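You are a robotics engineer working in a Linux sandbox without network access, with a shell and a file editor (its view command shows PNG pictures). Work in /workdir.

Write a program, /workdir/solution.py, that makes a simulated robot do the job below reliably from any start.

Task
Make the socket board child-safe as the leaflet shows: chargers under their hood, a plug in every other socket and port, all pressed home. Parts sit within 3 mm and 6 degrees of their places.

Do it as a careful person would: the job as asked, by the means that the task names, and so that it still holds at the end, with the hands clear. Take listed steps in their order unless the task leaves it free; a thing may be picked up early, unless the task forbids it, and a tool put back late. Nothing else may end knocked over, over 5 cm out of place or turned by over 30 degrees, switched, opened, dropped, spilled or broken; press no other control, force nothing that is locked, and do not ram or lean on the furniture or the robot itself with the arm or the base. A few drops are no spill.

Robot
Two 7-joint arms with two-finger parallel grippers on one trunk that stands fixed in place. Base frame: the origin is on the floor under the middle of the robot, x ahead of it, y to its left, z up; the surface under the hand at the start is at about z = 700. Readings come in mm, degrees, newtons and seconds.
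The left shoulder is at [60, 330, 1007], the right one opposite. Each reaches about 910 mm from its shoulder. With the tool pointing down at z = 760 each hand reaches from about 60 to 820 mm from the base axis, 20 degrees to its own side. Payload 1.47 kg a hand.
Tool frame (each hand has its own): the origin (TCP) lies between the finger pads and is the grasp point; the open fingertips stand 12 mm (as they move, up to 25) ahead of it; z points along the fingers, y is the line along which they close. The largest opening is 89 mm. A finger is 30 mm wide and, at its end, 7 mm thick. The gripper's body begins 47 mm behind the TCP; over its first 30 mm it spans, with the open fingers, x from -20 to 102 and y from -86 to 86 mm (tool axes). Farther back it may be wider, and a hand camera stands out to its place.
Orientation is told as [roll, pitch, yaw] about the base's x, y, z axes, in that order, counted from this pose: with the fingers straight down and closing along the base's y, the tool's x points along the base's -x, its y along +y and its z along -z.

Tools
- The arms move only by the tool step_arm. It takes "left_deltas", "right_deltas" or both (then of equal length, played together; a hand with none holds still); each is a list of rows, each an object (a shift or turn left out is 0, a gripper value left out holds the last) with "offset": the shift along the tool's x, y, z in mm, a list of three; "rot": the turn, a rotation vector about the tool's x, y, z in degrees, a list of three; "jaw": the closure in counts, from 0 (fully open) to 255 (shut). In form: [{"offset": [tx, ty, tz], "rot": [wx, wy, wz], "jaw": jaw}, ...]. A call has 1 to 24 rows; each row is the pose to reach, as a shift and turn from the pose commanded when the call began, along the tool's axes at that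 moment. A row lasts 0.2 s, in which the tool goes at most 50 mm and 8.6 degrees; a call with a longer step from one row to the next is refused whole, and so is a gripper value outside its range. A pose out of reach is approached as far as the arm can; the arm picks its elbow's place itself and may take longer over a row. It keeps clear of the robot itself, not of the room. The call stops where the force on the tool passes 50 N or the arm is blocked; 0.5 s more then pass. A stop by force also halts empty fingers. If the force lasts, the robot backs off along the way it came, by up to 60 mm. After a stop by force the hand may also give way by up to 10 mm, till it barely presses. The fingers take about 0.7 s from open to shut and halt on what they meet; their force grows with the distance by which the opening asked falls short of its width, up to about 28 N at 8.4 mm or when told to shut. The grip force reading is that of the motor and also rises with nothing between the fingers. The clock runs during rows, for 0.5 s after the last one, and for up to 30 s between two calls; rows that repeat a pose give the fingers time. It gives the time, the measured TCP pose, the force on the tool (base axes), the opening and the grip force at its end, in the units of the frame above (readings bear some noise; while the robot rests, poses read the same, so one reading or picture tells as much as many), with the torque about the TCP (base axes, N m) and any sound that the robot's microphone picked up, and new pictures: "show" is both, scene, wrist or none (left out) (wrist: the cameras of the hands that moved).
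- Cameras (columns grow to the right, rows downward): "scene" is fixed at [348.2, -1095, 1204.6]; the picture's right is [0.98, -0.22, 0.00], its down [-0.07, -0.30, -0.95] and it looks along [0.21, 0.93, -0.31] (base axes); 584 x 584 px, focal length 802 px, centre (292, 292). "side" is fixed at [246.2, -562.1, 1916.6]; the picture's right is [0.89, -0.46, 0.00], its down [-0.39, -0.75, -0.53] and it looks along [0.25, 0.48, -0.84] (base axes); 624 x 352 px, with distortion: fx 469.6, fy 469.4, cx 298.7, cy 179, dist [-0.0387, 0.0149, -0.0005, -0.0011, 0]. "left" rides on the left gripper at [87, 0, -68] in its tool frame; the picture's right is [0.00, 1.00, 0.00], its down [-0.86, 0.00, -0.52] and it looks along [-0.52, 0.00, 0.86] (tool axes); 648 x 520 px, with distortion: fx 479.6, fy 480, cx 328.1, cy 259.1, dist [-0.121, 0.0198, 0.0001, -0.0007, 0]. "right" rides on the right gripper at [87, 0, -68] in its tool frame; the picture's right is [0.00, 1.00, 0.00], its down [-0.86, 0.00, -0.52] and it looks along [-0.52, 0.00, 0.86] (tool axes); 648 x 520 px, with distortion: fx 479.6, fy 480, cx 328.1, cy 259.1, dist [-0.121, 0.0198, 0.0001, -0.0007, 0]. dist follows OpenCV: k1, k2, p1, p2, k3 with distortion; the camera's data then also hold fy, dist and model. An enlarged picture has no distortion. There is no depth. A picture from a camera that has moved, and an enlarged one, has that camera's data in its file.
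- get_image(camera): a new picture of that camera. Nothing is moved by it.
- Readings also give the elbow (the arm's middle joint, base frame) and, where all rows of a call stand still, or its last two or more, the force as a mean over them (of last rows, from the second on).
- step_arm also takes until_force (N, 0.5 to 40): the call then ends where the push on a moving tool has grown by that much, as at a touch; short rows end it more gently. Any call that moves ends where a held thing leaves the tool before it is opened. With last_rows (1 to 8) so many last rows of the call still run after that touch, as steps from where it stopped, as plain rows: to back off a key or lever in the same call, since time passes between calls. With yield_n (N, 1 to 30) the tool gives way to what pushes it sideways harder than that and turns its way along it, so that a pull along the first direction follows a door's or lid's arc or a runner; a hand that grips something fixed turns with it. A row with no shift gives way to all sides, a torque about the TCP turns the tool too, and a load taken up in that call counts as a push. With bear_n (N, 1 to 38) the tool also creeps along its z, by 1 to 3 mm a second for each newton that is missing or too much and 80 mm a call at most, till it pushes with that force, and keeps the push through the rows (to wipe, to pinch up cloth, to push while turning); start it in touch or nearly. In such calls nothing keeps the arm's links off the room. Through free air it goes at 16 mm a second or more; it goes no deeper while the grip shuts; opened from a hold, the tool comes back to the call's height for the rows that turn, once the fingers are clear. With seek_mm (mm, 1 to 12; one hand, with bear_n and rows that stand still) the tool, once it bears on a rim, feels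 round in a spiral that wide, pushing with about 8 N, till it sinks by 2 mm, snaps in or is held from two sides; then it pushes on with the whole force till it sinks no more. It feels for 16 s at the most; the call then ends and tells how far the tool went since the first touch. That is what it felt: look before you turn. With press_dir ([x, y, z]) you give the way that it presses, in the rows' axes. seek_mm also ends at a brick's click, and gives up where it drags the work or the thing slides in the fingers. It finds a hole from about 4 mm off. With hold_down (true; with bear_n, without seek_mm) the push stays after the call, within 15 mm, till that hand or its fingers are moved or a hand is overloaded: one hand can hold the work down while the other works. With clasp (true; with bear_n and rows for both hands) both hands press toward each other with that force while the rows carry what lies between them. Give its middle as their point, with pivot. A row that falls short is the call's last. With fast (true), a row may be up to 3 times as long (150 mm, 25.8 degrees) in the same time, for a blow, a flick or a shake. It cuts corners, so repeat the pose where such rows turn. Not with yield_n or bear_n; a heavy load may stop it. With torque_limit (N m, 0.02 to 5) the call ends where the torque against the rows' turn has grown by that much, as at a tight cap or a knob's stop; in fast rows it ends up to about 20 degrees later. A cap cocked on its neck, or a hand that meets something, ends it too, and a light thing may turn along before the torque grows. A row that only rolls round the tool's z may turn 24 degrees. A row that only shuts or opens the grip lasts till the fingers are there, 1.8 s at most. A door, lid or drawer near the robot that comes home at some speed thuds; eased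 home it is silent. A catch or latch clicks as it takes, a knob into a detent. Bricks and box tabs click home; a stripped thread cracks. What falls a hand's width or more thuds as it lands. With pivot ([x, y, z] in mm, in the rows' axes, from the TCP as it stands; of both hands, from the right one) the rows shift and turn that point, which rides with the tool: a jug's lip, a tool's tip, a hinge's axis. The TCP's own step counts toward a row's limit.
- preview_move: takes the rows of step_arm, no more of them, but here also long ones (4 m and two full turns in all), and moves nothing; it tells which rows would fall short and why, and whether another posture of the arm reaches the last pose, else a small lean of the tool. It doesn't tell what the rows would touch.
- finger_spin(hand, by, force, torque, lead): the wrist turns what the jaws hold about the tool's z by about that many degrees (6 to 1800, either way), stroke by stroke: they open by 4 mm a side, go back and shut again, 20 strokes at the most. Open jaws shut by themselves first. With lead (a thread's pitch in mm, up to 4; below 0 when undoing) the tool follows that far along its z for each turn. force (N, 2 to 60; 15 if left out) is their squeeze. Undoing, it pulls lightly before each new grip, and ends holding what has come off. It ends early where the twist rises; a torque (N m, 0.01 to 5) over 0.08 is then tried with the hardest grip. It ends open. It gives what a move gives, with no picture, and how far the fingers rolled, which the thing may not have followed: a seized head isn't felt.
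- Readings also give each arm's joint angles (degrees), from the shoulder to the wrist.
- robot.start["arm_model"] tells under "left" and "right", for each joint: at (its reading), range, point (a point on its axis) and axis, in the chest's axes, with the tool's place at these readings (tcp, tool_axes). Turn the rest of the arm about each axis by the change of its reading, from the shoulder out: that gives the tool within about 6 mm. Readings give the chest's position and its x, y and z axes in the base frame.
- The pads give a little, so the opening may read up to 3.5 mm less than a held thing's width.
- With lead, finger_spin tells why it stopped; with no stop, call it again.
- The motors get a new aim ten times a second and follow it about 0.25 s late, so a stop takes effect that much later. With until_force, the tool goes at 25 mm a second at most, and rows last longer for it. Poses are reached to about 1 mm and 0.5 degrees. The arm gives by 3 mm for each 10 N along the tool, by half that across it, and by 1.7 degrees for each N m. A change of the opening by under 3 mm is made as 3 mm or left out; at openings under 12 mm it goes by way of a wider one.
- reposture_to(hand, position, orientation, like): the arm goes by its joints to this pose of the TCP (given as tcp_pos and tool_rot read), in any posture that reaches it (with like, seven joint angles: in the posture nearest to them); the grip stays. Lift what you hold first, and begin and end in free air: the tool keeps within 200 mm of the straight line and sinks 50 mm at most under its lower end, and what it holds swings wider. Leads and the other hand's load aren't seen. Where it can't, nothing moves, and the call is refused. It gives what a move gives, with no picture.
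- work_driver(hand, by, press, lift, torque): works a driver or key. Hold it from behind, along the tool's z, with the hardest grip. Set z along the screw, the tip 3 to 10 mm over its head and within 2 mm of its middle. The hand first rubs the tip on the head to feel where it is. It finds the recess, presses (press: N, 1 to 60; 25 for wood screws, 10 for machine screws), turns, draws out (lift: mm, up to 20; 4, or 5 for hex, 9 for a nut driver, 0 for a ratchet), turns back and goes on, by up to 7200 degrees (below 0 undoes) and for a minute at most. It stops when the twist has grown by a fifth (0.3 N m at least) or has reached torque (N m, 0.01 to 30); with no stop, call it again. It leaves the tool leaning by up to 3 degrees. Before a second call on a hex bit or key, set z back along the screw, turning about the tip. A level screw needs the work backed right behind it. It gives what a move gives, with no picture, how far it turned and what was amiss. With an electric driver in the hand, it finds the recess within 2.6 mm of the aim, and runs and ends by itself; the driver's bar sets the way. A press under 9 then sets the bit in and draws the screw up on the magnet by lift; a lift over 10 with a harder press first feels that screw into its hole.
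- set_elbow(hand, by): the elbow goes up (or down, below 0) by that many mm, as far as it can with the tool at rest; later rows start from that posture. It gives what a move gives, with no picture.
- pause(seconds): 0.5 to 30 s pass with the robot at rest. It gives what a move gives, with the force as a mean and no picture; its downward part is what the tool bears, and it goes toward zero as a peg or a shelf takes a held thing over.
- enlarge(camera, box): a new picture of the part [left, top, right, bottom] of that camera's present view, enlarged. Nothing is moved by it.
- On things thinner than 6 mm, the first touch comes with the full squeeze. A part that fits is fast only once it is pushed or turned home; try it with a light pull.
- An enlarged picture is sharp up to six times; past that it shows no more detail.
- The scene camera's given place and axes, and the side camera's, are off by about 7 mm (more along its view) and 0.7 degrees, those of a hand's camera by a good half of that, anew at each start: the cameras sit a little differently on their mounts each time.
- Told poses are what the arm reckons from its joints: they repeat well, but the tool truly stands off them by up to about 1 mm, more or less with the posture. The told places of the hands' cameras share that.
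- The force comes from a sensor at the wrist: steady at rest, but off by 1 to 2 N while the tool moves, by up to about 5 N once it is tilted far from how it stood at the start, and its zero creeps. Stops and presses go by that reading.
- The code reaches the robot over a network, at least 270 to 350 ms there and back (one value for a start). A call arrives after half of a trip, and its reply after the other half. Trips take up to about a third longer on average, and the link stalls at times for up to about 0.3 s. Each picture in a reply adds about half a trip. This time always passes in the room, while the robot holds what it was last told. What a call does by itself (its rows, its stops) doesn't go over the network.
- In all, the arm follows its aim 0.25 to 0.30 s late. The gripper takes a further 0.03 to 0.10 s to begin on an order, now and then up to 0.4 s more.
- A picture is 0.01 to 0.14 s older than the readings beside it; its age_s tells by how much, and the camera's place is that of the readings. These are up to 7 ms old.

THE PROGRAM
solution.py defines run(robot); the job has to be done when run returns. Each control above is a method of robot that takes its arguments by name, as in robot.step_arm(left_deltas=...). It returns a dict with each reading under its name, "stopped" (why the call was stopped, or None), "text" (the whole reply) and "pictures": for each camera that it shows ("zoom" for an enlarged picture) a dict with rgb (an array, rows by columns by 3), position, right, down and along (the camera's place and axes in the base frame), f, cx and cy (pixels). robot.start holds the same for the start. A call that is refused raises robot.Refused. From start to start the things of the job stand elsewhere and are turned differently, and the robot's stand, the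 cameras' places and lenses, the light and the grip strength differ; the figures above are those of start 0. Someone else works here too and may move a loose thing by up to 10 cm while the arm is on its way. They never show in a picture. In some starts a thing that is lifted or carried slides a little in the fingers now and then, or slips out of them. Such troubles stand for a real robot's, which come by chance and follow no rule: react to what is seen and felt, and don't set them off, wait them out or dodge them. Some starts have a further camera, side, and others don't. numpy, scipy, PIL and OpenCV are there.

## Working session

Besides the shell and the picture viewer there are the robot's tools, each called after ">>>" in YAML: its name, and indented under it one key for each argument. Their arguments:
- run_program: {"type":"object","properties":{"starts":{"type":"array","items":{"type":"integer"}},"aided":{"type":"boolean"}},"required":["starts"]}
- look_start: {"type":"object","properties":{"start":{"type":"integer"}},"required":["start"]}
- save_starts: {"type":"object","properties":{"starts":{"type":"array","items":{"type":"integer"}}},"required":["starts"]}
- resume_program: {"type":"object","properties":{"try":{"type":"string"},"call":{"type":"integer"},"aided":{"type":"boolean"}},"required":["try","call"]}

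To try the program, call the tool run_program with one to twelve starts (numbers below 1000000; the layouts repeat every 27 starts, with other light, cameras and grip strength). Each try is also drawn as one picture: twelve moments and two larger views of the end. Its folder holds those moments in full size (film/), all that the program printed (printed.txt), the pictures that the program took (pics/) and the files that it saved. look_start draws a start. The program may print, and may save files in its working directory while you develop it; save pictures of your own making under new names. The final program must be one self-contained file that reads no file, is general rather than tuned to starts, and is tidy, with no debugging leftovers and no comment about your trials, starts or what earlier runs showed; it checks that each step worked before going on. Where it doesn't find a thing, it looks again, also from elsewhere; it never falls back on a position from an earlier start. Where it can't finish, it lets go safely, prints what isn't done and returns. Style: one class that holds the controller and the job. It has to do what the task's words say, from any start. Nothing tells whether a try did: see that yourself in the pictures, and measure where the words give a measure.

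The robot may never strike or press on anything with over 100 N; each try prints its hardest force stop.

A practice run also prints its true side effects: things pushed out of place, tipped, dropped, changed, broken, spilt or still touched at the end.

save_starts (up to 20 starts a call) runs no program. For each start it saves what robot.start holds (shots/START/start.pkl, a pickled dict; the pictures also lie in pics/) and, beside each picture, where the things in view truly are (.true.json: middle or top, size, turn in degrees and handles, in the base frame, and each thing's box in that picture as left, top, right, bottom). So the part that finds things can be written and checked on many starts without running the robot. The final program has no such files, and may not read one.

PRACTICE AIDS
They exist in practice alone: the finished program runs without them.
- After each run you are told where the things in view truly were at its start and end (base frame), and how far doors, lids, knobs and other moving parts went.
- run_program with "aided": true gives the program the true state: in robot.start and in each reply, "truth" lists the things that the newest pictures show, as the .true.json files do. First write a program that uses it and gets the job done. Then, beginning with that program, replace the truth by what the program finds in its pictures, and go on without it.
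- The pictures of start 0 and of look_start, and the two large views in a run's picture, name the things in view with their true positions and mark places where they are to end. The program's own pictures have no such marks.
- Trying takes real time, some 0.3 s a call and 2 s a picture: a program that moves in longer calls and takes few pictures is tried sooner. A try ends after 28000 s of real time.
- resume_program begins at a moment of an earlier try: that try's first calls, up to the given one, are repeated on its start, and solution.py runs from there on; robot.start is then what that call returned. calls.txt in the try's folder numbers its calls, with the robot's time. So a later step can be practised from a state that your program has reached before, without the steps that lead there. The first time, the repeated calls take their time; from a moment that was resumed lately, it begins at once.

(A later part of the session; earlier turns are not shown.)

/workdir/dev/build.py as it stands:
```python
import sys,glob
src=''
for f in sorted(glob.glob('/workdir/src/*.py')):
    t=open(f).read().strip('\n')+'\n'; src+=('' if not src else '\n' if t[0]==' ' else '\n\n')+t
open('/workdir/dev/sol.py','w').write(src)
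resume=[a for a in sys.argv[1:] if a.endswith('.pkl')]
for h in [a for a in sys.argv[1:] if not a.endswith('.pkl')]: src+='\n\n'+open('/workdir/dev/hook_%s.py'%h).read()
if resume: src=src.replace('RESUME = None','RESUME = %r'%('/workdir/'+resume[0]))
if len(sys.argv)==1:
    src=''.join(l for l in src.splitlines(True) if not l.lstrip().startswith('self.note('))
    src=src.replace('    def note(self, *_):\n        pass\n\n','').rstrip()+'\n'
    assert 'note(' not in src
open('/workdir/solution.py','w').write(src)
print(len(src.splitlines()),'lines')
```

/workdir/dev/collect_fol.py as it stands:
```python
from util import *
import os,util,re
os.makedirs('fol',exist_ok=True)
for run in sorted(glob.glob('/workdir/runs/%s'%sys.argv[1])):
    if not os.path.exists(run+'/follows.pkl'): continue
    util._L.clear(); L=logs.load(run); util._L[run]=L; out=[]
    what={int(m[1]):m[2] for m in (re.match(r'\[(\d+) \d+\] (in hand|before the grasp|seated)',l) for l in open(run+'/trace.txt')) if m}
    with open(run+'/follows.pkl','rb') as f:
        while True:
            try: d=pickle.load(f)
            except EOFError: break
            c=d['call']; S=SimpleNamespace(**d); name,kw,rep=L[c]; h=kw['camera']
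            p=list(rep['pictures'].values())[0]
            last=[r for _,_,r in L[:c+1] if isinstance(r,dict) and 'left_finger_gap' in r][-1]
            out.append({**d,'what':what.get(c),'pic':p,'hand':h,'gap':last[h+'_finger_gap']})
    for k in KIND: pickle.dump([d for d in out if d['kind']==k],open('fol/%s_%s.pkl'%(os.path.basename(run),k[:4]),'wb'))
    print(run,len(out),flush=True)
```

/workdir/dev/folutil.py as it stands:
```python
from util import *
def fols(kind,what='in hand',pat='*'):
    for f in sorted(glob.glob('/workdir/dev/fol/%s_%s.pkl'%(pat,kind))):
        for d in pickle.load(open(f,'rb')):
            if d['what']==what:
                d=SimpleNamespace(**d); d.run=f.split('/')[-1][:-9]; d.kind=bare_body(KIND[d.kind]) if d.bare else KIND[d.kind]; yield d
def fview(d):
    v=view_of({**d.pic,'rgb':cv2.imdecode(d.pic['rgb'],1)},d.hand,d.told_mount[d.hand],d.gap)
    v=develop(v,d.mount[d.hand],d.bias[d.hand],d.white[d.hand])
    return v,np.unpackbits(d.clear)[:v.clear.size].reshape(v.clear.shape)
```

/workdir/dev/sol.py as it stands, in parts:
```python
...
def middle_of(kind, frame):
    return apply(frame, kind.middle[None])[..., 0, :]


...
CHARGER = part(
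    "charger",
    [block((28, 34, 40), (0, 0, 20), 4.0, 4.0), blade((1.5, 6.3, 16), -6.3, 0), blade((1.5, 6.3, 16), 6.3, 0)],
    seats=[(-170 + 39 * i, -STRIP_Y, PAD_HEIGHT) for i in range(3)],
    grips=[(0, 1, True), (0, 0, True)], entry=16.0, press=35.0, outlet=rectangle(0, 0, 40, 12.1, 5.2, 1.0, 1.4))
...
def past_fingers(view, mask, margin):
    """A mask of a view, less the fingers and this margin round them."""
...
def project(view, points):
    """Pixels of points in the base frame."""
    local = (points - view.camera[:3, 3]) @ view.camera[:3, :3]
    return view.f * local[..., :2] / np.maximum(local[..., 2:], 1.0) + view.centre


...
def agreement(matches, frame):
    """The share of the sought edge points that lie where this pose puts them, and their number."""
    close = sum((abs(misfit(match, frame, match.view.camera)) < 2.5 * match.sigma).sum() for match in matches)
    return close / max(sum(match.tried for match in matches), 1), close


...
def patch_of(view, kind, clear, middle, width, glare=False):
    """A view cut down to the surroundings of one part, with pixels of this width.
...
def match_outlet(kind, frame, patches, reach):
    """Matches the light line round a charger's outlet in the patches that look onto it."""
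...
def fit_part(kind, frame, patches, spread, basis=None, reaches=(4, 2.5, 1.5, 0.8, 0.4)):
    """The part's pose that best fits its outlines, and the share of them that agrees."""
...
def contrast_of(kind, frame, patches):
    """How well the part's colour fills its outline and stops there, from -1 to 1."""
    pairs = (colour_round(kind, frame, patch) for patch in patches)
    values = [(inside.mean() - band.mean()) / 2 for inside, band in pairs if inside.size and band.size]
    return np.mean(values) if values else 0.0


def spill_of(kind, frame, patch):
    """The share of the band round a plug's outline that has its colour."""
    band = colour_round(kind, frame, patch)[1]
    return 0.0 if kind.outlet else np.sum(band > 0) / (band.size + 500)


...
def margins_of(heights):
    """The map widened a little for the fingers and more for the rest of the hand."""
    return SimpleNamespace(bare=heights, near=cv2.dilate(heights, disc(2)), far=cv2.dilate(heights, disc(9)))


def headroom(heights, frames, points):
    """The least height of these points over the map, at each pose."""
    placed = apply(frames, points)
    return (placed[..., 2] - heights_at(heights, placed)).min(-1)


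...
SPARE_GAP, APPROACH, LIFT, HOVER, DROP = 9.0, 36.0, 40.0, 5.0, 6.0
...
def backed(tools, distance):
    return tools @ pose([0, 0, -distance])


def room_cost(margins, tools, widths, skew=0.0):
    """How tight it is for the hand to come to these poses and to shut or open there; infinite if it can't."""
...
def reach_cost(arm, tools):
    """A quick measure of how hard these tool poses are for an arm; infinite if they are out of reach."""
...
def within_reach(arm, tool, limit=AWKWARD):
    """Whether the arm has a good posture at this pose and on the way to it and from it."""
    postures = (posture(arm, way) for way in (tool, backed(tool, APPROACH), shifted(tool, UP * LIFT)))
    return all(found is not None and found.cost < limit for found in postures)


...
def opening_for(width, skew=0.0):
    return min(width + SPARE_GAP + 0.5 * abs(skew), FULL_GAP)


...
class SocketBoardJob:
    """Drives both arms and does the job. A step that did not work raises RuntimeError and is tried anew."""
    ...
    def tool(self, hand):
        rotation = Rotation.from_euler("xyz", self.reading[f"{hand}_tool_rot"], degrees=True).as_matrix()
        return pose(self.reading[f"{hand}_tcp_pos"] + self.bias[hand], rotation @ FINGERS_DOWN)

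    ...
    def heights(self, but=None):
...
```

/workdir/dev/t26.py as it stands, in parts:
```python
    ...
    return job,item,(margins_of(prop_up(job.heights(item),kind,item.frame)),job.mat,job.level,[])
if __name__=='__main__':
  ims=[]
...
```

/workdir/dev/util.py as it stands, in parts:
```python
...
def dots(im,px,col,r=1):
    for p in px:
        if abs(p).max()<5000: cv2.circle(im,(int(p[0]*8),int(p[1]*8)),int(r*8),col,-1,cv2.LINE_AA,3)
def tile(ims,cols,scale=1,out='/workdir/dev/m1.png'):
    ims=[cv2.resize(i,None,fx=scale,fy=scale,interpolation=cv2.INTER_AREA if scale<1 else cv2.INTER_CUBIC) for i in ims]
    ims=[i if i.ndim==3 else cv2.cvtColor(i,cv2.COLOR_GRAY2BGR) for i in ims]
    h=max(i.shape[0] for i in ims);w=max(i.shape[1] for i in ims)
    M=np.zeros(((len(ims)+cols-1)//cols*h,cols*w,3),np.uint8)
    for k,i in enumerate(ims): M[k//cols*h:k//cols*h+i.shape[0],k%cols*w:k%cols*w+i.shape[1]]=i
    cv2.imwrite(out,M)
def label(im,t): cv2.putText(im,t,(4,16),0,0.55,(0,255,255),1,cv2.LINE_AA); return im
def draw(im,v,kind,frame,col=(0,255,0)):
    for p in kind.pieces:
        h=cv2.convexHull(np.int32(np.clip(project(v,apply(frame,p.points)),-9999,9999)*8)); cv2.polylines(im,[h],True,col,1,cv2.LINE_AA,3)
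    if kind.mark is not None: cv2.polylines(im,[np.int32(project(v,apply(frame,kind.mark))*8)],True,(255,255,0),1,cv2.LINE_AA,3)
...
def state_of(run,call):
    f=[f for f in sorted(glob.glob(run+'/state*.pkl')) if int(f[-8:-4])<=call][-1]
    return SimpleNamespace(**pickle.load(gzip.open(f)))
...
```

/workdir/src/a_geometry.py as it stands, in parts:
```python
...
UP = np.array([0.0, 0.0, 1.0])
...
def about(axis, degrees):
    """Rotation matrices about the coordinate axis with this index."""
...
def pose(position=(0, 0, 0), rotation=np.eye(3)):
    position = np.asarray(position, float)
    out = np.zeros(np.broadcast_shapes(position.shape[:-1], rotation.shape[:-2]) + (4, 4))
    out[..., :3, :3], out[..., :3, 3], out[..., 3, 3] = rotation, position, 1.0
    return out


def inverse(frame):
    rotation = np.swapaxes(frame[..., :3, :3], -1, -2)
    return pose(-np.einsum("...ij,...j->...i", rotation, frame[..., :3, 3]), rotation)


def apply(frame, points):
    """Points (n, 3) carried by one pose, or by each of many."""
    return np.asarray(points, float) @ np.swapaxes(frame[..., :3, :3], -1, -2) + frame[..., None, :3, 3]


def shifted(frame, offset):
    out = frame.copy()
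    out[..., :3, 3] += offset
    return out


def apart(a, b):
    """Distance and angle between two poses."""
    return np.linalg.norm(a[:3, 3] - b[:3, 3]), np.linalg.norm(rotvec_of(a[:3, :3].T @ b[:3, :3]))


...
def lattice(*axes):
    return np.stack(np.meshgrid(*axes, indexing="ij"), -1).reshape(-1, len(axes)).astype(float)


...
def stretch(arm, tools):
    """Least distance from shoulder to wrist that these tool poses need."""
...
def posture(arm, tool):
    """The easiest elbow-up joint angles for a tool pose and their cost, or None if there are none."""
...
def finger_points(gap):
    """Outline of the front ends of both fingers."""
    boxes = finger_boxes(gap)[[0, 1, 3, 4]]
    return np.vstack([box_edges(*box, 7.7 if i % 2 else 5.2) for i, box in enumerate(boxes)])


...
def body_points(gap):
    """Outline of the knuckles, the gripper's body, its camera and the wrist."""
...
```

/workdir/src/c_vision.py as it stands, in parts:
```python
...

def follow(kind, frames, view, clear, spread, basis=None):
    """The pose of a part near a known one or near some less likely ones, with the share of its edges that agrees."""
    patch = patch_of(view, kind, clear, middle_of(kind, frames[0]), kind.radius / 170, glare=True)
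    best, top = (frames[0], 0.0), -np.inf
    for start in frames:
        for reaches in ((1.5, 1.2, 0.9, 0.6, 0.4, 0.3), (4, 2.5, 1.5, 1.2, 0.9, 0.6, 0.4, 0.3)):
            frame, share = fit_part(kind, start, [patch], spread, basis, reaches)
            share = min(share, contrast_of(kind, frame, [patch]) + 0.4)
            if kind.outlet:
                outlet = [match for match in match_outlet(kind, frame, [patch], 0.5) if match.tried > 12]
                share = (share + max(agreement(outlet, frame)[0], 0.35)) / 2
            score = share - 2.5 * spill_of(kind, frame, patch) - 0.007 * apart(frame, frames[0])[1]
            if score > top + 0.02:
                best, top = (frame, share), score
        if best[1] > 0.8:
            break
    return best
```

```bash
cd /workdir/dev; python collect_fol.py '032_*'; cat > t39.py <<'E'
# re-chain the in-hand measures of each grasp; report jumps, beside the outlet's true shift in the picture
from folutil import *
import importlib
def guesses(basis,contact,hf): return [basis @ pose([x,0,z],about(1,p)) @ pose(-contact) @ hf for p,x,z in lattice([0,-12,12,-24,24],[0,-5,5],[0,5])]
def follow2(kind, frames, view, clear, spread, basis=None, STAY=True, PD=0.015):
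    patch = patch_of(view, kind, clear, middle_of(kind, frames[0]), kind.radius / 170, glare=True)
    best, top = (frames[0], 0.0), -np.inf
    for n,start in enumerate(frames):
        for reaches in ((0.5,0.4,0.3),(1.5, 1.2, 0.9, 0.6, 0.4, 0.3), (4, 2.5, 1.5, 1.2, 0.9, 0.6, 0.4, 0.3))[(n>0 or not STAY):]:
            frame, share = fit_part(kind, start, [patch], spread, basis, reaches)
            share = min(share, contrast_of(kind, frame, [patch]) + 0.4)
            if kind.outlet:
                outlet = [match for match in match_outlet(kind, frame, [patch], 0.5) if match.tried > 12]
                share = (share + max(agreement(outlet, frame)[0], 0.35)) / 2
            a=apart(frame,frames[0]); dist=np.linalg.norm(middle_of(kind,frame)-middle_of(kind,frames[0]))
            score = share - 2.5 * spill_of(kind, frame, patch) - 0.007 * a[1]-PD*dist
            if score > top + 0.02:
                best, top = (frame, share), score
        if best[1] > 0.8:
            break
    return best
if __name__=='__main__':
  kn=sys.argv[1]; prev=None; chains=[]
  for d in fols(kn,'in hand',sys.argv[2]):
    v,c=fview(d); old0=inverse(v.tool)@d.frames[0]; old1=inverse(v.tool)@d.result[0]; contact=(inverse(v.tool)@d.basis)[:3,3]
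    if prev is None or apart(prev,old0)[0]>0.05: hf=old0; chains.append((d.run,d.call,[]))
    if kn=='port': c=past_fingers(v,c,1.8)
    f,s=follow2(d.kind,guesses(d.basis,contact,hf),v,c,d.spread,d.basis)
    new=inverse(v.tool)@f; mv=lambda a,b:(np.linalg.norm(middle_of(d.kind,a)-middle_of(d.kind,b)),apart(a,b)[1])
    chains[-1][2].append((d.call,mv(old0,old1),d.result[1],mv(hf,new),s)); hf=new; prev=old1
  for run,call,ch in chains:
    if any(max(o[0],n[0])>1.8 or max(o[1],n[1])>3 for _,o,_,n,_ in ch):
        print(run,' '.join('%d[%.1f/%.0f %.2f>%.1f/%.0f %.2f]'%(c,*o,so,*n,sn) for c,o,so,n,sn in ch))
  A=np.array([[*o,*n] for _,_,ch in chains for _,o,_,n,_ in ch[1:]]); print(len(A),'mean',A.mean(0),'p90',np.percentile(A,90,axis=0))
E
(timeout 570 python t39.py char '03[12]*' > o1.txt & timeout 570 python t39.py char '0[23][079]*' > o2.txt; wait); cat o1.txt o2.txt
```

```text
/workdir/runs/032_start101 88
/workdir/runs/032_start102 97
/workdir/runs/032_start103 112
/workdir/runs/032_start104 90
/workdir/runs/032_start105 95
/workdir/runs/032_start106 100
031_start60 754[2.2/0 0.59>2.2/0 0.59] 758[0.2/0 0.87>0.2/0 0.87] 761[0.0/0 0.83>0.0/0 0.83]
031_start61 557[1.0/0 0.97>1.0/0 0.97] 561[10.0/13 0.99>10.0/13 0.99] 564[0.9/0 0.92>0.9/0 0.92]
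031_start61 598[9.8/6 0.79>4.1/1 0.73] 602[4.5/0 0.82>1.1/0 1.00] 605[5.4/1 0.81>0.1/1 0.99] 608[0.2/1 0.80>0.3/0 0.98] 615[10.9/4 0.98>0.2/0 0.97] 618[0.4/1 0.95>0.1/0 0.97]
031_start61 647[3.8/1 0.80>3.8/1 0.80] 651[1.2/1 1.00>1.2/1 1.00] 654[0.5/1 0.96>0.5/1 0.96]
031_start64 563[2.2/0 1.00>2.2/0 1.00] 567[0.3/0 1.00>0.3/0 1.00] 570[0.3/0 1.00>0.4/0 1.00]
031_start64 596[1.9/0 1.00>1.9/0 1.00] 600[0.1/0 0.98>0.1/0 0.98] 603[0.3/0 0.97>0.3/0 0.98]
031_start64 628[2.1/1 0.71>2.1/1 0.71] 632[0.1/0 0.89>0.1/0 0.89] 635[0.1/0 0.71>0.3/0 0.71]
031_start65 641[2.4/1 1.00>2.4/1 1.00] 649[1.4/0 0.93>1.4/0 0.93] 652[1.2/0 0.82>1.2/0 0.82]
031_start67 582[3.6/3 0.86>1.0/2 0.85] 586[0.9/2 0.93>0.4/1 0.97] 589[1.7/2 0.91>0.3/0 0.98] 592[0.1/0 0.90>0.1/0 0.97]
031_start67 619[2.5/1 0.95>2.5/1 0.95] 623[1.3/0 0.97>1.2/0 0.97] 626[0.8/0 0.97>0.7/0 0.97]
031_start67 653[3.4/2 0.79>3.4/2 0.79]
031_start72 533[0.9/1 0.98>0.9/1 0.98] 537[5.0/2 0.98>5.0/2 0.98] 540[0.1/0 0.99>0.1/0 0.99]
031_start72 567[3.5/2 0.77>1.0/1 0.77] 571[1.6/0 1.00>0.7/0 0.99] 574[0.5/0 1.00>0.7/0 1.00]
032_start102 590[2.2/1 0.72>0.6/1 0.79] 594[1.5/0 0.97>0.4/0 0.97] 597[0.7/0 0.97>1.1/1 0.97]
032_start102 625[2.5/1 0.75>0.6/0 0.74] 629[1.0/1 1.00>1.1/0 1.00] 632[0.3/0 0.94>0.5/0 0.94]
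032_start103 531[1.4/3 0.78>0.7/2 0.85] 535[0.9/1 0.91>0.6/1 0.95] 538[1.1/1 0.91>0.6/1 0.98]
032_start103 598[0.8/1 0.89>0.8/1 0.89] 602[0.3/1 0.94>0.3/1 0.94] 605[5.3/1 0.81>0.1/0 0.84] 608[3.9/2 0.86>3.3/6 0.83] 611[1.0/1 0.85>0.6/1 0.82] 614[5.1/5 0.83>3.8/0 0.83]
032_start103 654[2.9/1 0.49>2.9/1 0.49] 660[0.3/0 0.68>0.3/0 0.68]
032_start103 716[1.9/1 0.99>1.9/1 0.99] 720[0.1/0 1.00>0.1/0 1.00]
032_start103 831[1.9/0 1.00>1.9/0 1.00] 835[1.8/1 0.87>0.2/1 0.95] 838[0.1/0 0.89>0.3/0 0.88]
032_start104 509[1.9/0 1.00>1.9/0 1.00] 513[1.3/1 0.94>1.3/1 0.93] 516[0.1/0 0.98>0.1/0 0.98]
032_start104 541[4.1/1 0.72>4.1/1 0.72] 545[1.4/1 0.99>1.4/1 0.99] 548[0.3/0 0.99>0.3/0 0.99]
032_start104 580[2.0/1 0.75>2.1/1 0.75] 584[0.6/0 0.98>0.6/0 0.98] 587[0.2/0 0.99>0.2/0 0.99]
032_start105 535[2.0/1 0.98>2.0/1 0.98] 539[1.6/1 0.98>0.8/1 1.00] 542[0.0/0 0.97>0.2/0 1.00]
032_start105 570[3.0/4 0.73>3.0/4 0.73] 574[2.0/1 0.90>1.8/0 0.88] 577[0.4/1 0.92>0.2/0 0.92] 580[0.2/0 0.92>0.1/0 0.92]
032_start105 606[2.9/1 0.83>2.9/1 0.83] 610[1.0/2 0.88>1.0/2 0.88] 613[0.5/0 0.86>0.5/0 0.86] 616[0.5/1 0.91>0.5/1 0.91]
032_start106 647[1.1/0 1.00>1.1/0 1.00] 651[2.7/1 0.99>2.7/1 0.99] 654[0.1/0 1.00>0.1/0 1.00]
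032_start106 683[2.5/1 0.85>2.5/1 0.85] 687[1.4/0 0.91>1.4/0 0.91] 690[0.3/1 0.97>0.3/1 0.97]
032_start106 718[2.6/1 0.86>2.4/1 0.86] 722[1.6/0 0.98>1.4/0 0.98] 725[0.2/0 1.00>0.2/0 1.00] 728[0.1/0 1.00>0.1/0 1.00]
88 mean [1.16 0.77 0.77 0.64] p90 [2.22 1.46 1.38 1.02]
027_start44 532[1.8/1 1.00>1.7/1 0.99] 536[1.5/1 0.93>0.6/1 0.93] 539[0.0/0 0.92>0.1/0 0.92]
027_start44 563[0.6/2 0.63>0.6/2 0.63] 567[0.6/5 0.94>0.6/5 0.94] 570[1.2/1 0.95>1.1/1 0.95] 573[1.5/1 0.99>1.4/1 0.99]
027_start44 598[2.5/1 0.73>0.5/0 0.73] 602[1.8/1 0.99>0.2/0 0.99] 605[0.1/0 1.00>0.3/0 1.00]
027_start46 533[2.2/0 0.99>2.2/0 0.99] 537[1.2/1 0.92>1.0/0 0.92] 540[0.0/0 0.92>0.1/0 0.92]
027_start46 566[2.6/3 0.70>2.6/3 0.70] 570[2.1/1 0.98>2.1/1 0.98] 573[0.6/1 0.94>0.3/1 0.94] 576[0.3/0 0.93>0.1/0 0.93]
027_start46 601[2.8/1 0.72>2.8/1 0.72] 605[1.9/1 0.99>1.9/1 0.99] 608[0.3/0 0.91>0.3/0 0.91]
027_start48 658[1.8/2 0.70>0.9/1 0.70] 662[3.9/0 0.95>4.9/0 0.97] 665[1.0/0 0.97>1.4/1 0.97]
027_start48 693[1.9/1 0.55>0.8/1 0.58] 697[0.8/1 0.97>0.9/0 0.98] 700[0.1/0 0.97>0.2/0 0.97]
029_start49 654[3.7/2 0.86>1.2/0 0.98] 658[3.4/2 1.00>1.0/1 1.00] 661[1.5/0 0.86>0.3/0 0.88]
029_start50 674[1.3/0 1.00>1.3/0 1.00] 678[5.7/2 0.95>5.7/2 0.95] 681[0.1/0 0.98>0.1/0 0.98]
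029_start52 568[1.9/1 1.00>1.9/1 1.00] 572[0.8/0 0.99>0.8/0 0.99] 575[0.0/0 1.00>0.0/0 1.00]
029_start53 498[0.9/1 0.95>0.8/1 0.96] 502[2.9/1 0.99>0.3/1 1.00] 505[0.2/0 0.98>0.1/0 1.00] 508[0.0/0 0.99>0.0/0 1.00]
029_start53 537[4.7/4 0.71>1.5/8 0.70] 541[0.9/2 0.87>3.0/6 0.94] 544[0.4/0 0.84>0.1/0 0.91]
029_start62 696[1.9/1 0.74>1.9/1 0.74] 702[1.6/0 0.92>1.6/0 0.92] 705[1.0/0 0.73>1.0/0 0.73]
030_start55 674[1.7/2 0.58>1.7/2 0.58] 680[1.1/3 0.92>0.6/3 0.92] 683[1.6/0 0.96>1.1/0 0.96] 686[0.1/0 0.87>0.1/0 0.87]
030_start57 525[1.9/2 0.89>1.9/2 0.89] 529[0.8/2 0.99>0.8/2 0.99] 532[0.4/0 0.97>0.4/0 0.97]
030_start58 589[4.3/2 0.72>4.3/2 0.72] 593[1.2/1 0.88>1.2/1 0.88] 596[1.5/2 1.00>1.4/2 0.99] 599[0.2/0 0.99>0.2/0 1.00]
030_start58 626[3.6/1 0.76>1.2/0 0.78] 630[1.7/1 0.98>0.6/0 0.98] 633[0.1/0 0.95>0.2/0 0.95]
030_start59 562[1.8/3 0.84>1.8/3 0.84] 566[4.2/2 0.96>4.2/2 0.96] 569[0.2/0 0.97>0.2/0 0.97]
030_start59 632[2.3/2 0.97>2.3/2 0.97] 636[0.2/0 1.00>0.2/0 1.00] 639[1.5/1 0.94>1.5/1 0.94] 642[0.7/0 0.96>0.7/0 0.96]
110 mean [0.77 0.59 0.68 0.54] p90 [1.59 1.5  1.49 0.87]
```

```bash
cd /workdir/dev; cat > t40.py <<'E'
from t39 import *
D=[d for d in fols('char','in hand','032_start103') if 598<=d.call<=614]
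ims=[]; ref=None
for d in D:
    v,c=fview(d); contact=(inverse(v.tool)@d.basis)[:3,3]
    if d.call==602: ref=inverse(v.tool)@d.result[0]
    if ref is None: continue
    f0=v.tool@ref; patch=patch_of(v,d.kind,c,middle_of(d.kind,f0),d.kind.radius/170,glare=True)
    im=bgr(v,1.8); draw(im,v,d.kind,f0); dots(im,project(v,apply(f0,d.kind.outlet[0])),(0,0,255),1.5)
    for reaches in ((0.5,0.4,0.3),(1.5, 1.2, 0.9, 0.6, 0.4, 0.3), (4, 2.5, 1.5, 1.2, 0.9, 0.6, 0.4, 0.3)):
        f,s=fit_part(d.kind,f0,[patch],d.spread,d.basis,reaches)
        o=agreement(match_outlet(d.kind,f,[patch],0.5),f)[0]
        print(d.call,len(reaches),'share %.2f contrast %.2f outlet %.2f'%(s,contrast_of(d.kind,f,[patch]),o),np.round(apart(f,f0),1))
    ims.append(label(im,str(d.call)))
tile(ims,3,0.9)
E
python t40.py
```

```text
602 3 share 0.96 contrast 0.48 outlet 1.00 [0.1 0.1]
602 6 share 0.97 contrast 0.48 outlet 1.00 [0.1 0.1]
602 8 share 0.97 contrast 0.48 outlet 1.00 [0.1 0.1]
605 3 share 0.70 contrast 0.28 outlet 1.00 [0.1 0.4]
605 6 share 0.88 contrast 0.24 outlet 0.86 [0.4 1.1]
605 8 share 0.88 contrast 0.24 outlet 0.86 [0.4 1.1]
608 3 share 0.86 contrast 0.26 outlet 1.00 [0.6 0.1]
608 6 share 0.88 contrast 0.18 outlet 0.86 [1.  0.9]
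608 8 share 0.89 contrast 0.18 outlet 0.86 [1.  0.9]
611 3 share 0.96 contrast 0.27 outlet 1.00 [0.6 0.2]
611 6 share 0.90 contrast 0.21 outlet 0.86 [0.7 1.1]
611 8 share 0.88 contrast 0.21 outlet 0.86 [0.6 1.2]
614 3 share 0.85 contrast 0.17 outlet 0.64 [0.4 1. ]
614 6 share 0.85 contrast 0.17 outlet 0.64 [0.4 1. ]
614 8 share 0.85 contrast 0.17 outlet 0.64 [0.4 1. ]
```

View /workdir/dev/m1.png

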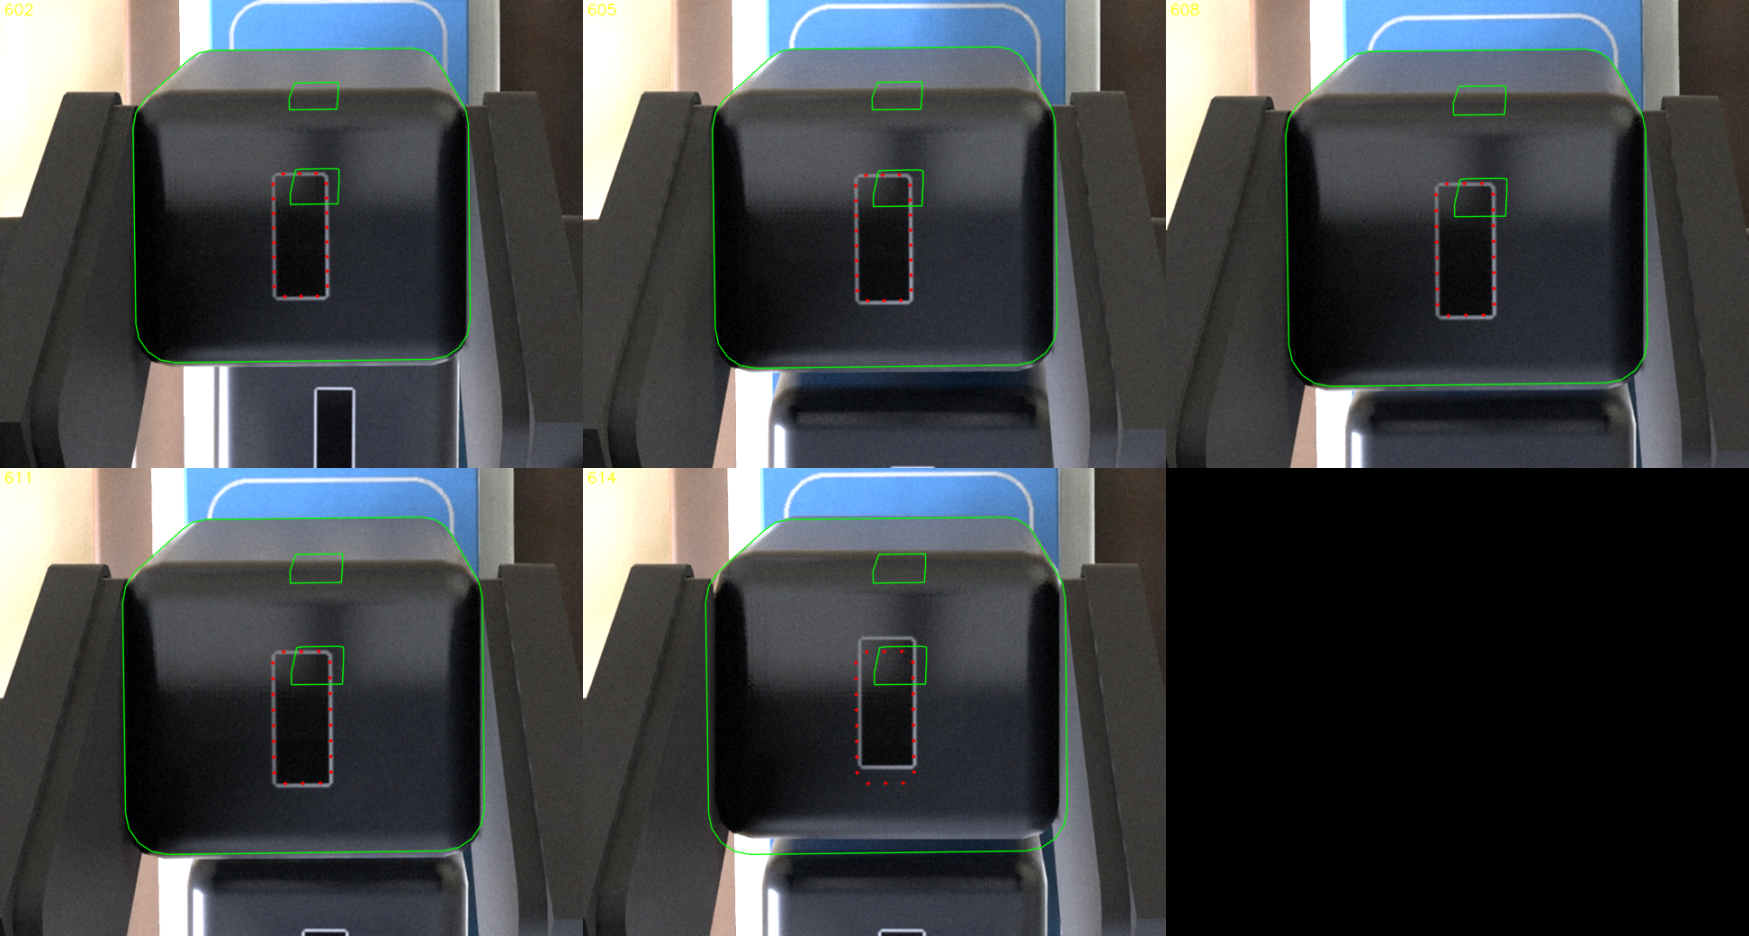

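```bash
cd /workdir/dev; python - <<'E'
s=open('t39.py').read()
a=s.index("            share = min(share, contrast_of"); b=s.index("            a=apart(")
s=s[:a]+'''            outlet = agreement([match for match in match_outlet(kind, frame, [patch], 0.5) if match.tried > 12], frame)[0]
            if outlet < 0.8: share = min(share, contrast_of(kind, frame, [patch]) + 0.4)
            if kind.outlet: share = (share + max(outlet, 0.35)) / 2
'''+s[b:]
s=s.replace("if any(max(o[0],n[0])>1.8 or max(o[1],n[1])>3 for _,o,_,n,_ in ch):","if any(n[0]>2.2 or n[1]>3 for _,o,_,n,_ in ch) or any(n[0]>1.6 for _,o,_,n,_ in ch[1:]):")
open('t39.py','w').write(s)
E
(timeout 570 python t39.py char '03[12]*' > o1.txt & timeout 570 python t39.py char '0[23][079]*' > o2.txt; wait); cat o1.txt o2.txt
```

```text
031_start61 557[1.0/0 0.97>1.0/0 0.97] 561[10.0/13 0.99>10.0/13 0.99] 564[0.9/0 0.92>0.9/0 0.92]
031_start61 598[9.8/6 0.79>4.1/1 0.91] 602[4.5/0 0.82>1.1/0 1.00] 605[5.4/1 0.81>0.1/1 0.99] 608[0.2/1 0.80>0.3/0 0.98] 615[10.9/4 0.98>0.2/0 0.97] 618[0.4/1 0.95>0.1/0 0.97]
031_start61 647[3.8/1 0.80>3.8/1 0.99] 651[1.2/1 1.00>1.2/1 1.00] 654[0.5/1 0.96>0.5/1 0.96]
031_start65 641[2.4/1 1.00>2.4/1 1.00] 649[1.4/0 0.93>1.4/0 1.00] 652[1.2/0 0.82>1.2/0 0.97]
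031_start67 619[2.5/1 0.95>2.5/1 1.00] 623[1.3/0 0.97>1.2/0 1.00] 626[0.8/0 0.97>0.7/0 0.99]
031_start67 653[3.4/2 0.79>3.7/2 0.89]
031_start72 533[0.9/1 0.98>0.9/1 0.98] 537[5.0/2 0.98>5.0/2 0.98] 540[0.1/0 0.99>0.1/0 0.99]
031_start72 567[3.5/2 0.77>3.5/2 0.87] 571[1.6/0 1.00>1.7/1 0.99] 574[0.5/0 1.00>0.6/0 1.00]
032_start103 598[0.8/1 0.89>0.8/1 0.89] 602[0.3/1 0.94>0.3/1 0.99] 605[5.3/1 0.81>0.1/0 0.85] 608[3.9/2 0.86>0.9/1 0.88] 611[1.0/1 0.85>0.1/0 0.88] 614[5.1/5 0.83>2.9/12 0.97]
032_start103 654[2.9/1 0.49>2.9/1 0.49] 660[0.3/0 0.68>0.3/0 0.68]
032_start104 541[4.1/1 0.72>4.1/1 0.88] 545[1.4/1 0.99>1.4/1 0.99] 548[0.3/0 0.99>0.3/0 0.99]
032_start105 570[3.0/4 0.73>3.0/4 0.87] 574[2.0/1 0.90>1.8/0 0.88] 577[0.4/1 0.92>0.2/0 0.99] 580[0.2/0 0.92>0.1/0 0.98]
032_start105 606[2.9/1 0.83>2.9/1 0.83] 610[1.0/2 0.88>1.0/2 0.90] 613[0.5/0 0.86>0.5/0 0.91] 616[0.5/1 0.91>0.5/1 0.99]
032_start106 647[1.1/0 1.00>1.1/0 1.00] 651[2.7/1 0.99>2.7/1 0.99] 654[0.1/0 1.00>0.1/0 1.00]
032_start106 683[2.5/1 0.85>2.5/1 0.91] 687[1.4/0 0.91>1.4/0 1.00] 690[0.3/1 0.97>0.3/1 1.00]
032_start106 718[2.6/1 0.86>2.4/1 0.91] 722[1.6/0 0.98>1.4/0 1.00] 725[0.2/0 1.00>0.2/0 1.00] 728[0.1/0 1.00>0.1/0 1.00]
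88 mean [1.16 0.77 0.74 0.7 ] p90 [2.22 1.46 1.38 0.93]
027_start43 558[0.4/1 0.75>0.4/0 0.92] 562[1.8/1 1.00>1.7/1 1.00] 565[0.1/0 0.99>0.1/0 0.99]
027_start44 563[0.6/2 0.63>0.6/2 0.63] 567[0.6/5 0.94>0.6/5 1.00] 570[1.2/1 0.95>1.1/1 0.95] 573[1.5/1 0.99>1.4/1 0.99]
027_start44 598[2.5/1 0.73>2.5/1 0.90] 602[1.8/1 0.99>1.8/1 0.99] 605[0.1/0 1.00>0.1/0 1.00]
027_start46 533[2.2/0 0.99>2.2/0 0.99] 537[1.2/1 0.92>1.0/0 0.99] 540[0.0/0 0.92>2.2/2 0.99]
027_start46 566[2.6/3 0.70>2.6/3 0.90] 570[2.1/1 0.98>2.1/1 0.98] 573[0.6/1 0.94>0.3/1 0.97] 576[0.3/0 0.93>0.1/0 1.00]
027_start46 601[2.8/1 0.72>2.8/1 0.90] 605[1.9/1 0.99>1.9/1 0.99] 608[0.3/0 0.91>0.3/0 0.98]
027_start48 658[1.8/2 0.70>0.9/1 0.92] 662[3.9/0 0.95>4.9/0 0.97] 665[1.0/0 0.97>1.4/1 0.97]
029_start50 674[1.3/0 1.00>1.3/0 1.00] 678[5.7/2 0.95>5.7/2 0.95] 681[0.1/0 0.98>0.1/0 0.98]
029_start52 603[1.8/2 0.73>1.8/2 0.90] 607[1.7/1 0.90>1.7/1 1.00] 610[0.1/0 0.91>0.1/0 0.99]
029_start53 537[4.7/4 0.71>4.7/4 0.87] 541[0.9/2 0.87>0.9/2 0.91] 544[0.4/0 0.84>0.4/0 0.91]
030_start58 589[4.3/2 0.72>4.3/2 0.89] 593[1.2/1 0.88>1.2/1 0.88] 596[1.5/2 1.00>1.4/2 0.99] 599[0.2/0 0.99>0.2/0 1.00]
030_start59 562[1.8/3 0.84>1.8/3 0.99] 566[4.2/2 0.96>4.2/2 0.96] 569[0.2/0 0.97>0.2/0 0.99]
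030_start59 632[2.3/2 0.97>2.3/2 1.00] 636[0.2/0 1.00>0.2/0 1.00] 639[1.5/1 0.94>1.5/1 0.96] 642[0.7/0 0.96>0.7/0 0.99]
110 mean [0.77 0.59 0.69 0.53] p90 [1.59 1.5  1.52 0.93]
```

```bash
cd /workdir/dev; sed -i 's/PD=0.015/PD=0.025/; s/-PD\*dist/-PD*min(dist,4)/' t39.py; python - <<'E'
s=open('t39.py').read()
s=s.replace("if any(n[0]>2.2 or n[1]>3 for _,o,_,n,_ in ch) or any(n[0]>1.6 for _,o,_,n,_ in ch[1:]):","if any(abs(n[0]-o[0])>1.2 or abs(n[1]-o[1])>2 for _,o,_,n,_ in ch):")
open('t39.py','w').write(s)
E
(timeout 570 python t39.py port '*' > o1.txt & timeout 570 python t39.py thre '*' > o2.txt; wait); cat o1.txt o2.txt
```

```text
027_start44 459[0.1/1 0.87>0.2/1 0.87] 463[0.9/2 1.00>0.1/0 1.00] 466[0.2/2 1.00>0.8/5 1.00] 469[0.1/0 1.00>0.0/0 1.00]
027_start47 462[3.3/0 0.89>3.2/1 0.87] 466[2.1/1 0.92>0.3/1 0.92] 469[0.1/0 0.93>0.1/0 0.92]
029_start51 455[2.0/6 1.00>4.8/4 0.99] 461[1.0/2 1.00>0.8/3 1.00]
029_start62 498[3.9/21 0.93>1.3/1 0.94]
029_start62 537[1.9/2 0.91>0.9/2 0.88] 541[1.5/1 1.00>3.2/1 1.00] 544[0.1/1 1.00>0.1/0 1.00]
030_start54 562[2.1/5 0.85>2.3/5 0.85] 566[0.3/1 0.97>0.5/2 1.00] 569[0.7/0 0.84>1.1/0 0.85] 572[3.8/2 1.00>1.2/0 0.86] 575[0.3/0 0.96>0.4/0 0.83]
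030_start55 477[0.9/0 1.00>0.9/0 1.00] 480[1.6/0 0.95>0.2/2 0.97]
030_start55 501[5.1/2 0.61>2.7/3 0.74] 505[3.7/4 0.78>0.7/1 0.74] 508[1.6/1 0.75>0.6/7 0.80]
030_start56 466[0.6/1 0.86>0.7/1 0.86] 470[0.1/0 1.00>0.1/0 1.00] 473[2.1/3 0.85>0.3/1 0.85] 476[0.2/0 0.92>1.0/3 0.97]
030_start58 484[1.4/1 1.00>1.2/2 1.00] 490[2.1/0 1.00>0.5/1 1.00] 493[0.2/0 1.00>0.1/0 1.00]
030_start58 520[1.0/4 0.99>0.9/4 1.00] 524[0.6/0 1.00>2.3/0 1.00] 527[0.6/0 0.98>0.8/0 1.00]
031_start60 511[2.5/19 0.95>1.3/2 0.74] 515[1.4/1 0.94>0.9/1 0.95] 518[0.6/2 0.92>0.3/0 0.96] 521[0.1/0 0.96>0.4/0 0.94] 528[0.7/0 1.00>0.8/1 0.97] 531[0.4/0 1.00>0.4/0 0.97] 534[0.6/0 0.89>1.0/0 1.00] 541[0.2/0 0.82>0.3/0 1.00] 544[0.3/0 0.91>0.1/0 0.98] 547[0.1/0 0.94>0.1/0 0.98] 554[0.4/1 0.98>0.9/0 1.00]
031_start65 539[2.4/4 1.00>1.1/4 1.00] 543[0.6/0 1.00>2.4/0 1.00] 546[0.0/0 1.00>0.2/0 1.00]
031_start72 418[1.7/2 0.73>1.7/2 0.86] 422[1.0/17 0.94>1.9/1 0.95] 425[0.9/2 0.91>0.2/1 0.97] 428[0.5/1 0.93>0.2/1 0.93] 438[4.0/21 1.00>1.1/1 1.00] 441[0.1/0 0.99>0.4/0 1.00] 444[0.3/1 1.00>0.3/1 1.00]
032_start101 400[1.7/1 0.86>1.7/1 0.86] 404[2.5/1 0.95>2.5/1 0.95] 407[2.1/1 0.94>0.2/0 0.95]
032_start102 434[5.8/1 0.94>1.6/1 0.95] 438[6.9/0 0.94>0.5/1 0.94] 441[0.3/1 0.94>0.1/0 0.94]
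032_start105 452[0.7/1 0.53>0.7/1 0.53] 456[2.7/11 0.67>2.7/11 0.67] 459[0.6/1 0.81>0.9/2 0.81] 467[2.8/6 0.90>1.1/1 0.80] 470[0.4/8 1.00>2.8/14 1.00] 473[0.3/1 1.00>0.3/1 1.00]
262 mean [0.86 0.86 0.79 0.74] p90 [2.06 1.35 1.86 1.19]
027_start43 225[1.8/0 1.00>0.5/0 1.00] 231[0.2/0 1.00>1.8/0 1.00] 234[0.1/0 1.00>0.3/0 1.00]
027_start47 271[4.2/2 1.00>1.4/0 1.00] 274[4.5/2 1.00>0.1/0 1.00]
030_start54 235[0.4/2 0.97>0.4/2 0.97] 239[1.7/1 0.96>0.3/0 0.97] 242[0.0/0 0.98>1.4/0 0.97]
404 mean [0.45 0.46 0.45 0.45] p90 [0.87 1.01 0.9  0.99]
```

```bash
cd /workdir/dev; cat > e2.py <<'E'
from ed import *
s=open('/workdir/src/c_vision.py').read()
a=s.index('def follow(kind')
s=s[:a]+'''def follow(kind, frames, view, clear, spread, basis=None):
    """The pose of a part near a known one or near some less likely ones, with the share of its edges that agrees."""
    patch = patch_of(view, kind, clear, middle_of(kind, frames[0]), kind.radius / 170, glare=True)
    narrow, middling, wide = (0.5, 0.4, 0.3), (1.5, 1.2, 0.9, 0.6, 0.4, 0.3), (4, 2.5, 1.5, 1.2, 0.9, 0.6, 0.4, 0.3)
    best, top = (frames[0], 0.0), -np.inf
    for number, start in enumerate(frames):
        for reaches in (middling, wide) if number else (narrow, middling, wide):
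            frame, share = fit_part(kind, start, [patch], spread, basis, reaches)
            outlet, _ = agreement([m for m in match_outlet(kind, frame, [patch], 0.5) if m.tried > 12], frame)
            if outlet < 0.8:
                share = min(share, contrast_of(kind, frame, [patch]) + 0.4)
            if kind.outlet:
                share = (share + max(outlet, 0.35)) / 2
            shift = np.linalg.norm(middle_of(kind, frame) - middle_of(kind, frames[0]))
            score = (share - 2.5 * spill_of(kind, frame, patch) - 0.007 * apart(frame, frames[0])[1]
                     - 0.025 * min(shift, 4))
            if score > top + 0.02:
                best, top = (frame, share), score
        if best[1] > 0.8:
            break
    return best
'''
open('/workdir/src/c_vision.py','w').write(s)
E
python e2.py; cd ..; python dev/build.py log trace; cd dev; cat > t41.py <<'E'
from folutil import *
for kn in sys.argv[2:]:
  for what in sys.argv[1].split(','):
    n=0; t=time.time(); Z=[]
    for d in fols(kn,what):
        n+=1
        if kn in('thre','two-') and d.result[1]>0.8 and apart(d.result[0],d.frames[0])[0]<1.5 and n%3: continue
        v,c=fview(d); f,s=follow(d.kind,d.frames,v,c,d.spread,d.basis); a=apart(f,d.result[0])
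        if a[0]>1.0 or a[1]>2: print(what,d.run,d.call,'old %.2f (%.1f %.1f)'%(d.result[1],*apart(d.result[0],d.frames[0])),'new %.2f (%.1f %.1f)'%(s,*apart(f,d.frames[0])),flush=True)
    print('--',kn,what,n,'%.0fs'%(time.time()-t),flush=True)
E
(timeout 570 python t41.py 'seated' thre two- port char hood > o1.txt & timeout 570 python t41.py 'before the grasp' thre two- port char hood > o2.txt; wait); cat o1.txt o2.txt
```

```text
2283 lines
-- thre seated 183 10s
-- two- seated 87 5s
-- port seated 117 21s
seated 027_start44 550 old 0.92 (2.7 0.9) new 0.97 (0.7 0.7)
seated 027_start46 553 old 0.97 (3.0 0.4) new 0.94 (0.7 0.8)
seated 029_start50 694 old 0.96 (2.7 0.4) new 0.91 (0.4 0.8)
seated 029_start51 788 old 0.98 (2.2 0.3) new 0.97 (0.2 0.5)
seated 030_start54 622 old 0.95 (2.2 1.1) new 0.93 (0.3 0.6)
seated 030_start55 697 old 0.64 (4.0 1.3) new 0.58 (0.7 0.2)
seated 031_start65 665 old 0.67 (5.3 0.4) new 0.60 (0.2 0.6)
seated 032_start102 608 old 0.62 (0.8 0.9) new 0.59 (0.8 0.2)
seated 032_start103 585 old 0.91 (2.9 0.7) new 0.93 (0.3 0.8)
seated 032_start103 852 old 0.62 (1.8 0.4) new 0.62 (0.4 0.8)
seated 032_start104 528 old 0.89 (2.7 1.0) new 0.91 (1.2 0.6)
seated 032_start105 593 old 0.61 (1.5 0.5) new 0.63 (0.9 0.9)
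seated 032_start105 631 old 0.88 (1.8 0.8) new 0.87 (0.5 0.7)
-- char seated 89 15s
-- hood seated 32 5s
-- thre before the grasp 229 16s
before the grasp 030_start54 387 old 0.91 (1.3 0.5) new 0.92 (0.6 0.3)
-- two- before the grasp 91 4s
before the grasp 029_start49 545 old 0.83 (1.0 1.8) new 0.81 (0.5 0.8)
before the grasp 029_start52 467 old 0.90 (1.1 1.1) new 0.97 (1.1 1.3)
-- port before the grasp 123 19s
before the grasp 027_start44 559 old 0.74 (0.4 0.6) new 0.99 (0.9 1.7)
before the grasp 027_start44 594 old 0.98 (1.9 1.6) new 0.95 (0.3 1.0)
before the grasp 027_start46 562 old 0.77 (0.8 1.4) new 1.00 (0.9 1.2)
before the grasp 029_start50 703 old 0.74 (0.6 0.7) new 0.98 (0.8 1.7)
before the grasp 030_start54 633 old 0.80 (1.4 1.7) new 0.93 (0.3 0.5)
before the grasp 030_start58 585 old 0.76 (0.7 0.8) new 0.90 (0.8 1.6)
before the grasp 031_start67 578 old 0.75 (1.0 1.0) new 0.93 (0.6 1.2)
before the grasp 031_start67 649 old 0.65 (1.3 0.4) new 0.90 (0.7 0.5)
before the grasp 032_start103 650 old 0.47 (2.7 1.4) new 0.40 (1.0 0.4)
before the grasp 032_start105 566 old 0.78 (0.5 0.7) new 0.99 (1.0 1.8)
-- char before the grasp 95 13s
-- hood before the grasp 58 7s
```

```bash
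cd /workdir/dev; sed -n 60,100p util.py; grep -l "no free seat" ../runs/*/printed.txt; cat > t42.py <<'E'
from folutil import *
run='/workdir/runs/032_start103'; S=state_of(run,738)
job=SocketBoardJob.__new__(SocketBoardJob); vars(job).update(vars(S)); job.loose=[]
d=[d for d in fols('char','in hand','032_start103') if d.call==738][0]; v,c=fview(d)
for nm,f in (('planned',d.frames[0]),('measured',d.result[0])):
    hf=inverse(v.tool)@f; arm=job.arms['left']
    tools=np.array([job.board@CHARGER.seats[0]@t@inverse(hf) for t in CHARGER.twins]); M=margins_of(job.heights())
    print(nm,room_cost(M,shifted(tools,UP*1.5),np.full(2,34.)),reach_cost(arm,tools),[within_reach(arm,t) for t in tools],stretch(arm,tools),[[getattr(posture(arm,w),'cost',None) for w in (t,backed(t,APPROACH),shifted(t,UP*LIFT))] for t in tools])
    gap=opening_for(34.); tips=np.vstack([finger_points(34.),finger_points(gap)]); T=shifted(tools,UP*1.5)
    print('  tips',headroom(M.near,T,tips),'body',headroom(M.far,T,body_points(gap)),headroom(M.far,backed(T,APPROACH),body_points(gap)))
E
python t42.py
```

```text
    last=[r for _,_,r in L[:call+1] if isinstance(r,dict) and 'left_finger_gap' in r][-1]
    v=view_of(list(logs.decode(rep)['pictures'].values())[0],h,S.told_mount[h],last[h+'_finger_gap']); v.hand=h
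    return develop(v,S.mount[h],S.bias[h],S.white[h])
def job_at(run,call):
    S=state_of(run,call); job=SocketBoardJob.__new__(SocketBoardJob); job.__dict__.update(vars(S))
    job.loose=[SimpleNamespace(**{**i,'kind':KIND[i['kind']]}) for i in S.loose]
    return job
def say_plan(kind,frame,c):
    return None if c is None else '%s w%.0f sk%d seat %s cost %.1f pitch %.0f picktilt %.0f endtilt %.0f end %s'%(c.hand,c.width,c.skew,c.seat,c.cost,angle_between(c.grasp[:3,2],-UP),angle_between((frame@c.grasp)[:3,2],-UP),angle_between((c.end@c.grasp)[:3,2],-UP),describe(kind,c.end))
../runs/016_start11/printed.txt
../runs/017_start11/printed.txt
../runs/022_start35/printed.txt
../runs/024_start40/printed.txt
../runs/029_start62/printed.txt
../runs/031_start67/printed.txt
../runs/032_start103/printed.txt
planned [0.52 0.14] [1.2 inf] [True, False] [618.76 883.35] [[np.float64(0.39824663142870814), np.float64(0.011887799507562491), np.float64(0.4252959717333901)], [None, None, None]]
  tips [ 6.43 20.58] body [16.49 56.66] [ 47.67 101.8 ]
measured [ inf 0.14] [1.25  inf] [True, False] [619.5  882.15] [[np.float64(0.47531731806193706), np.float64(0.01156411701079964), np.float64(0.49980101732004417)], [None, None, None]]
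  tips [ 0.64 19.04] body [15.07 55.22] [ 46.34 100.33]
```

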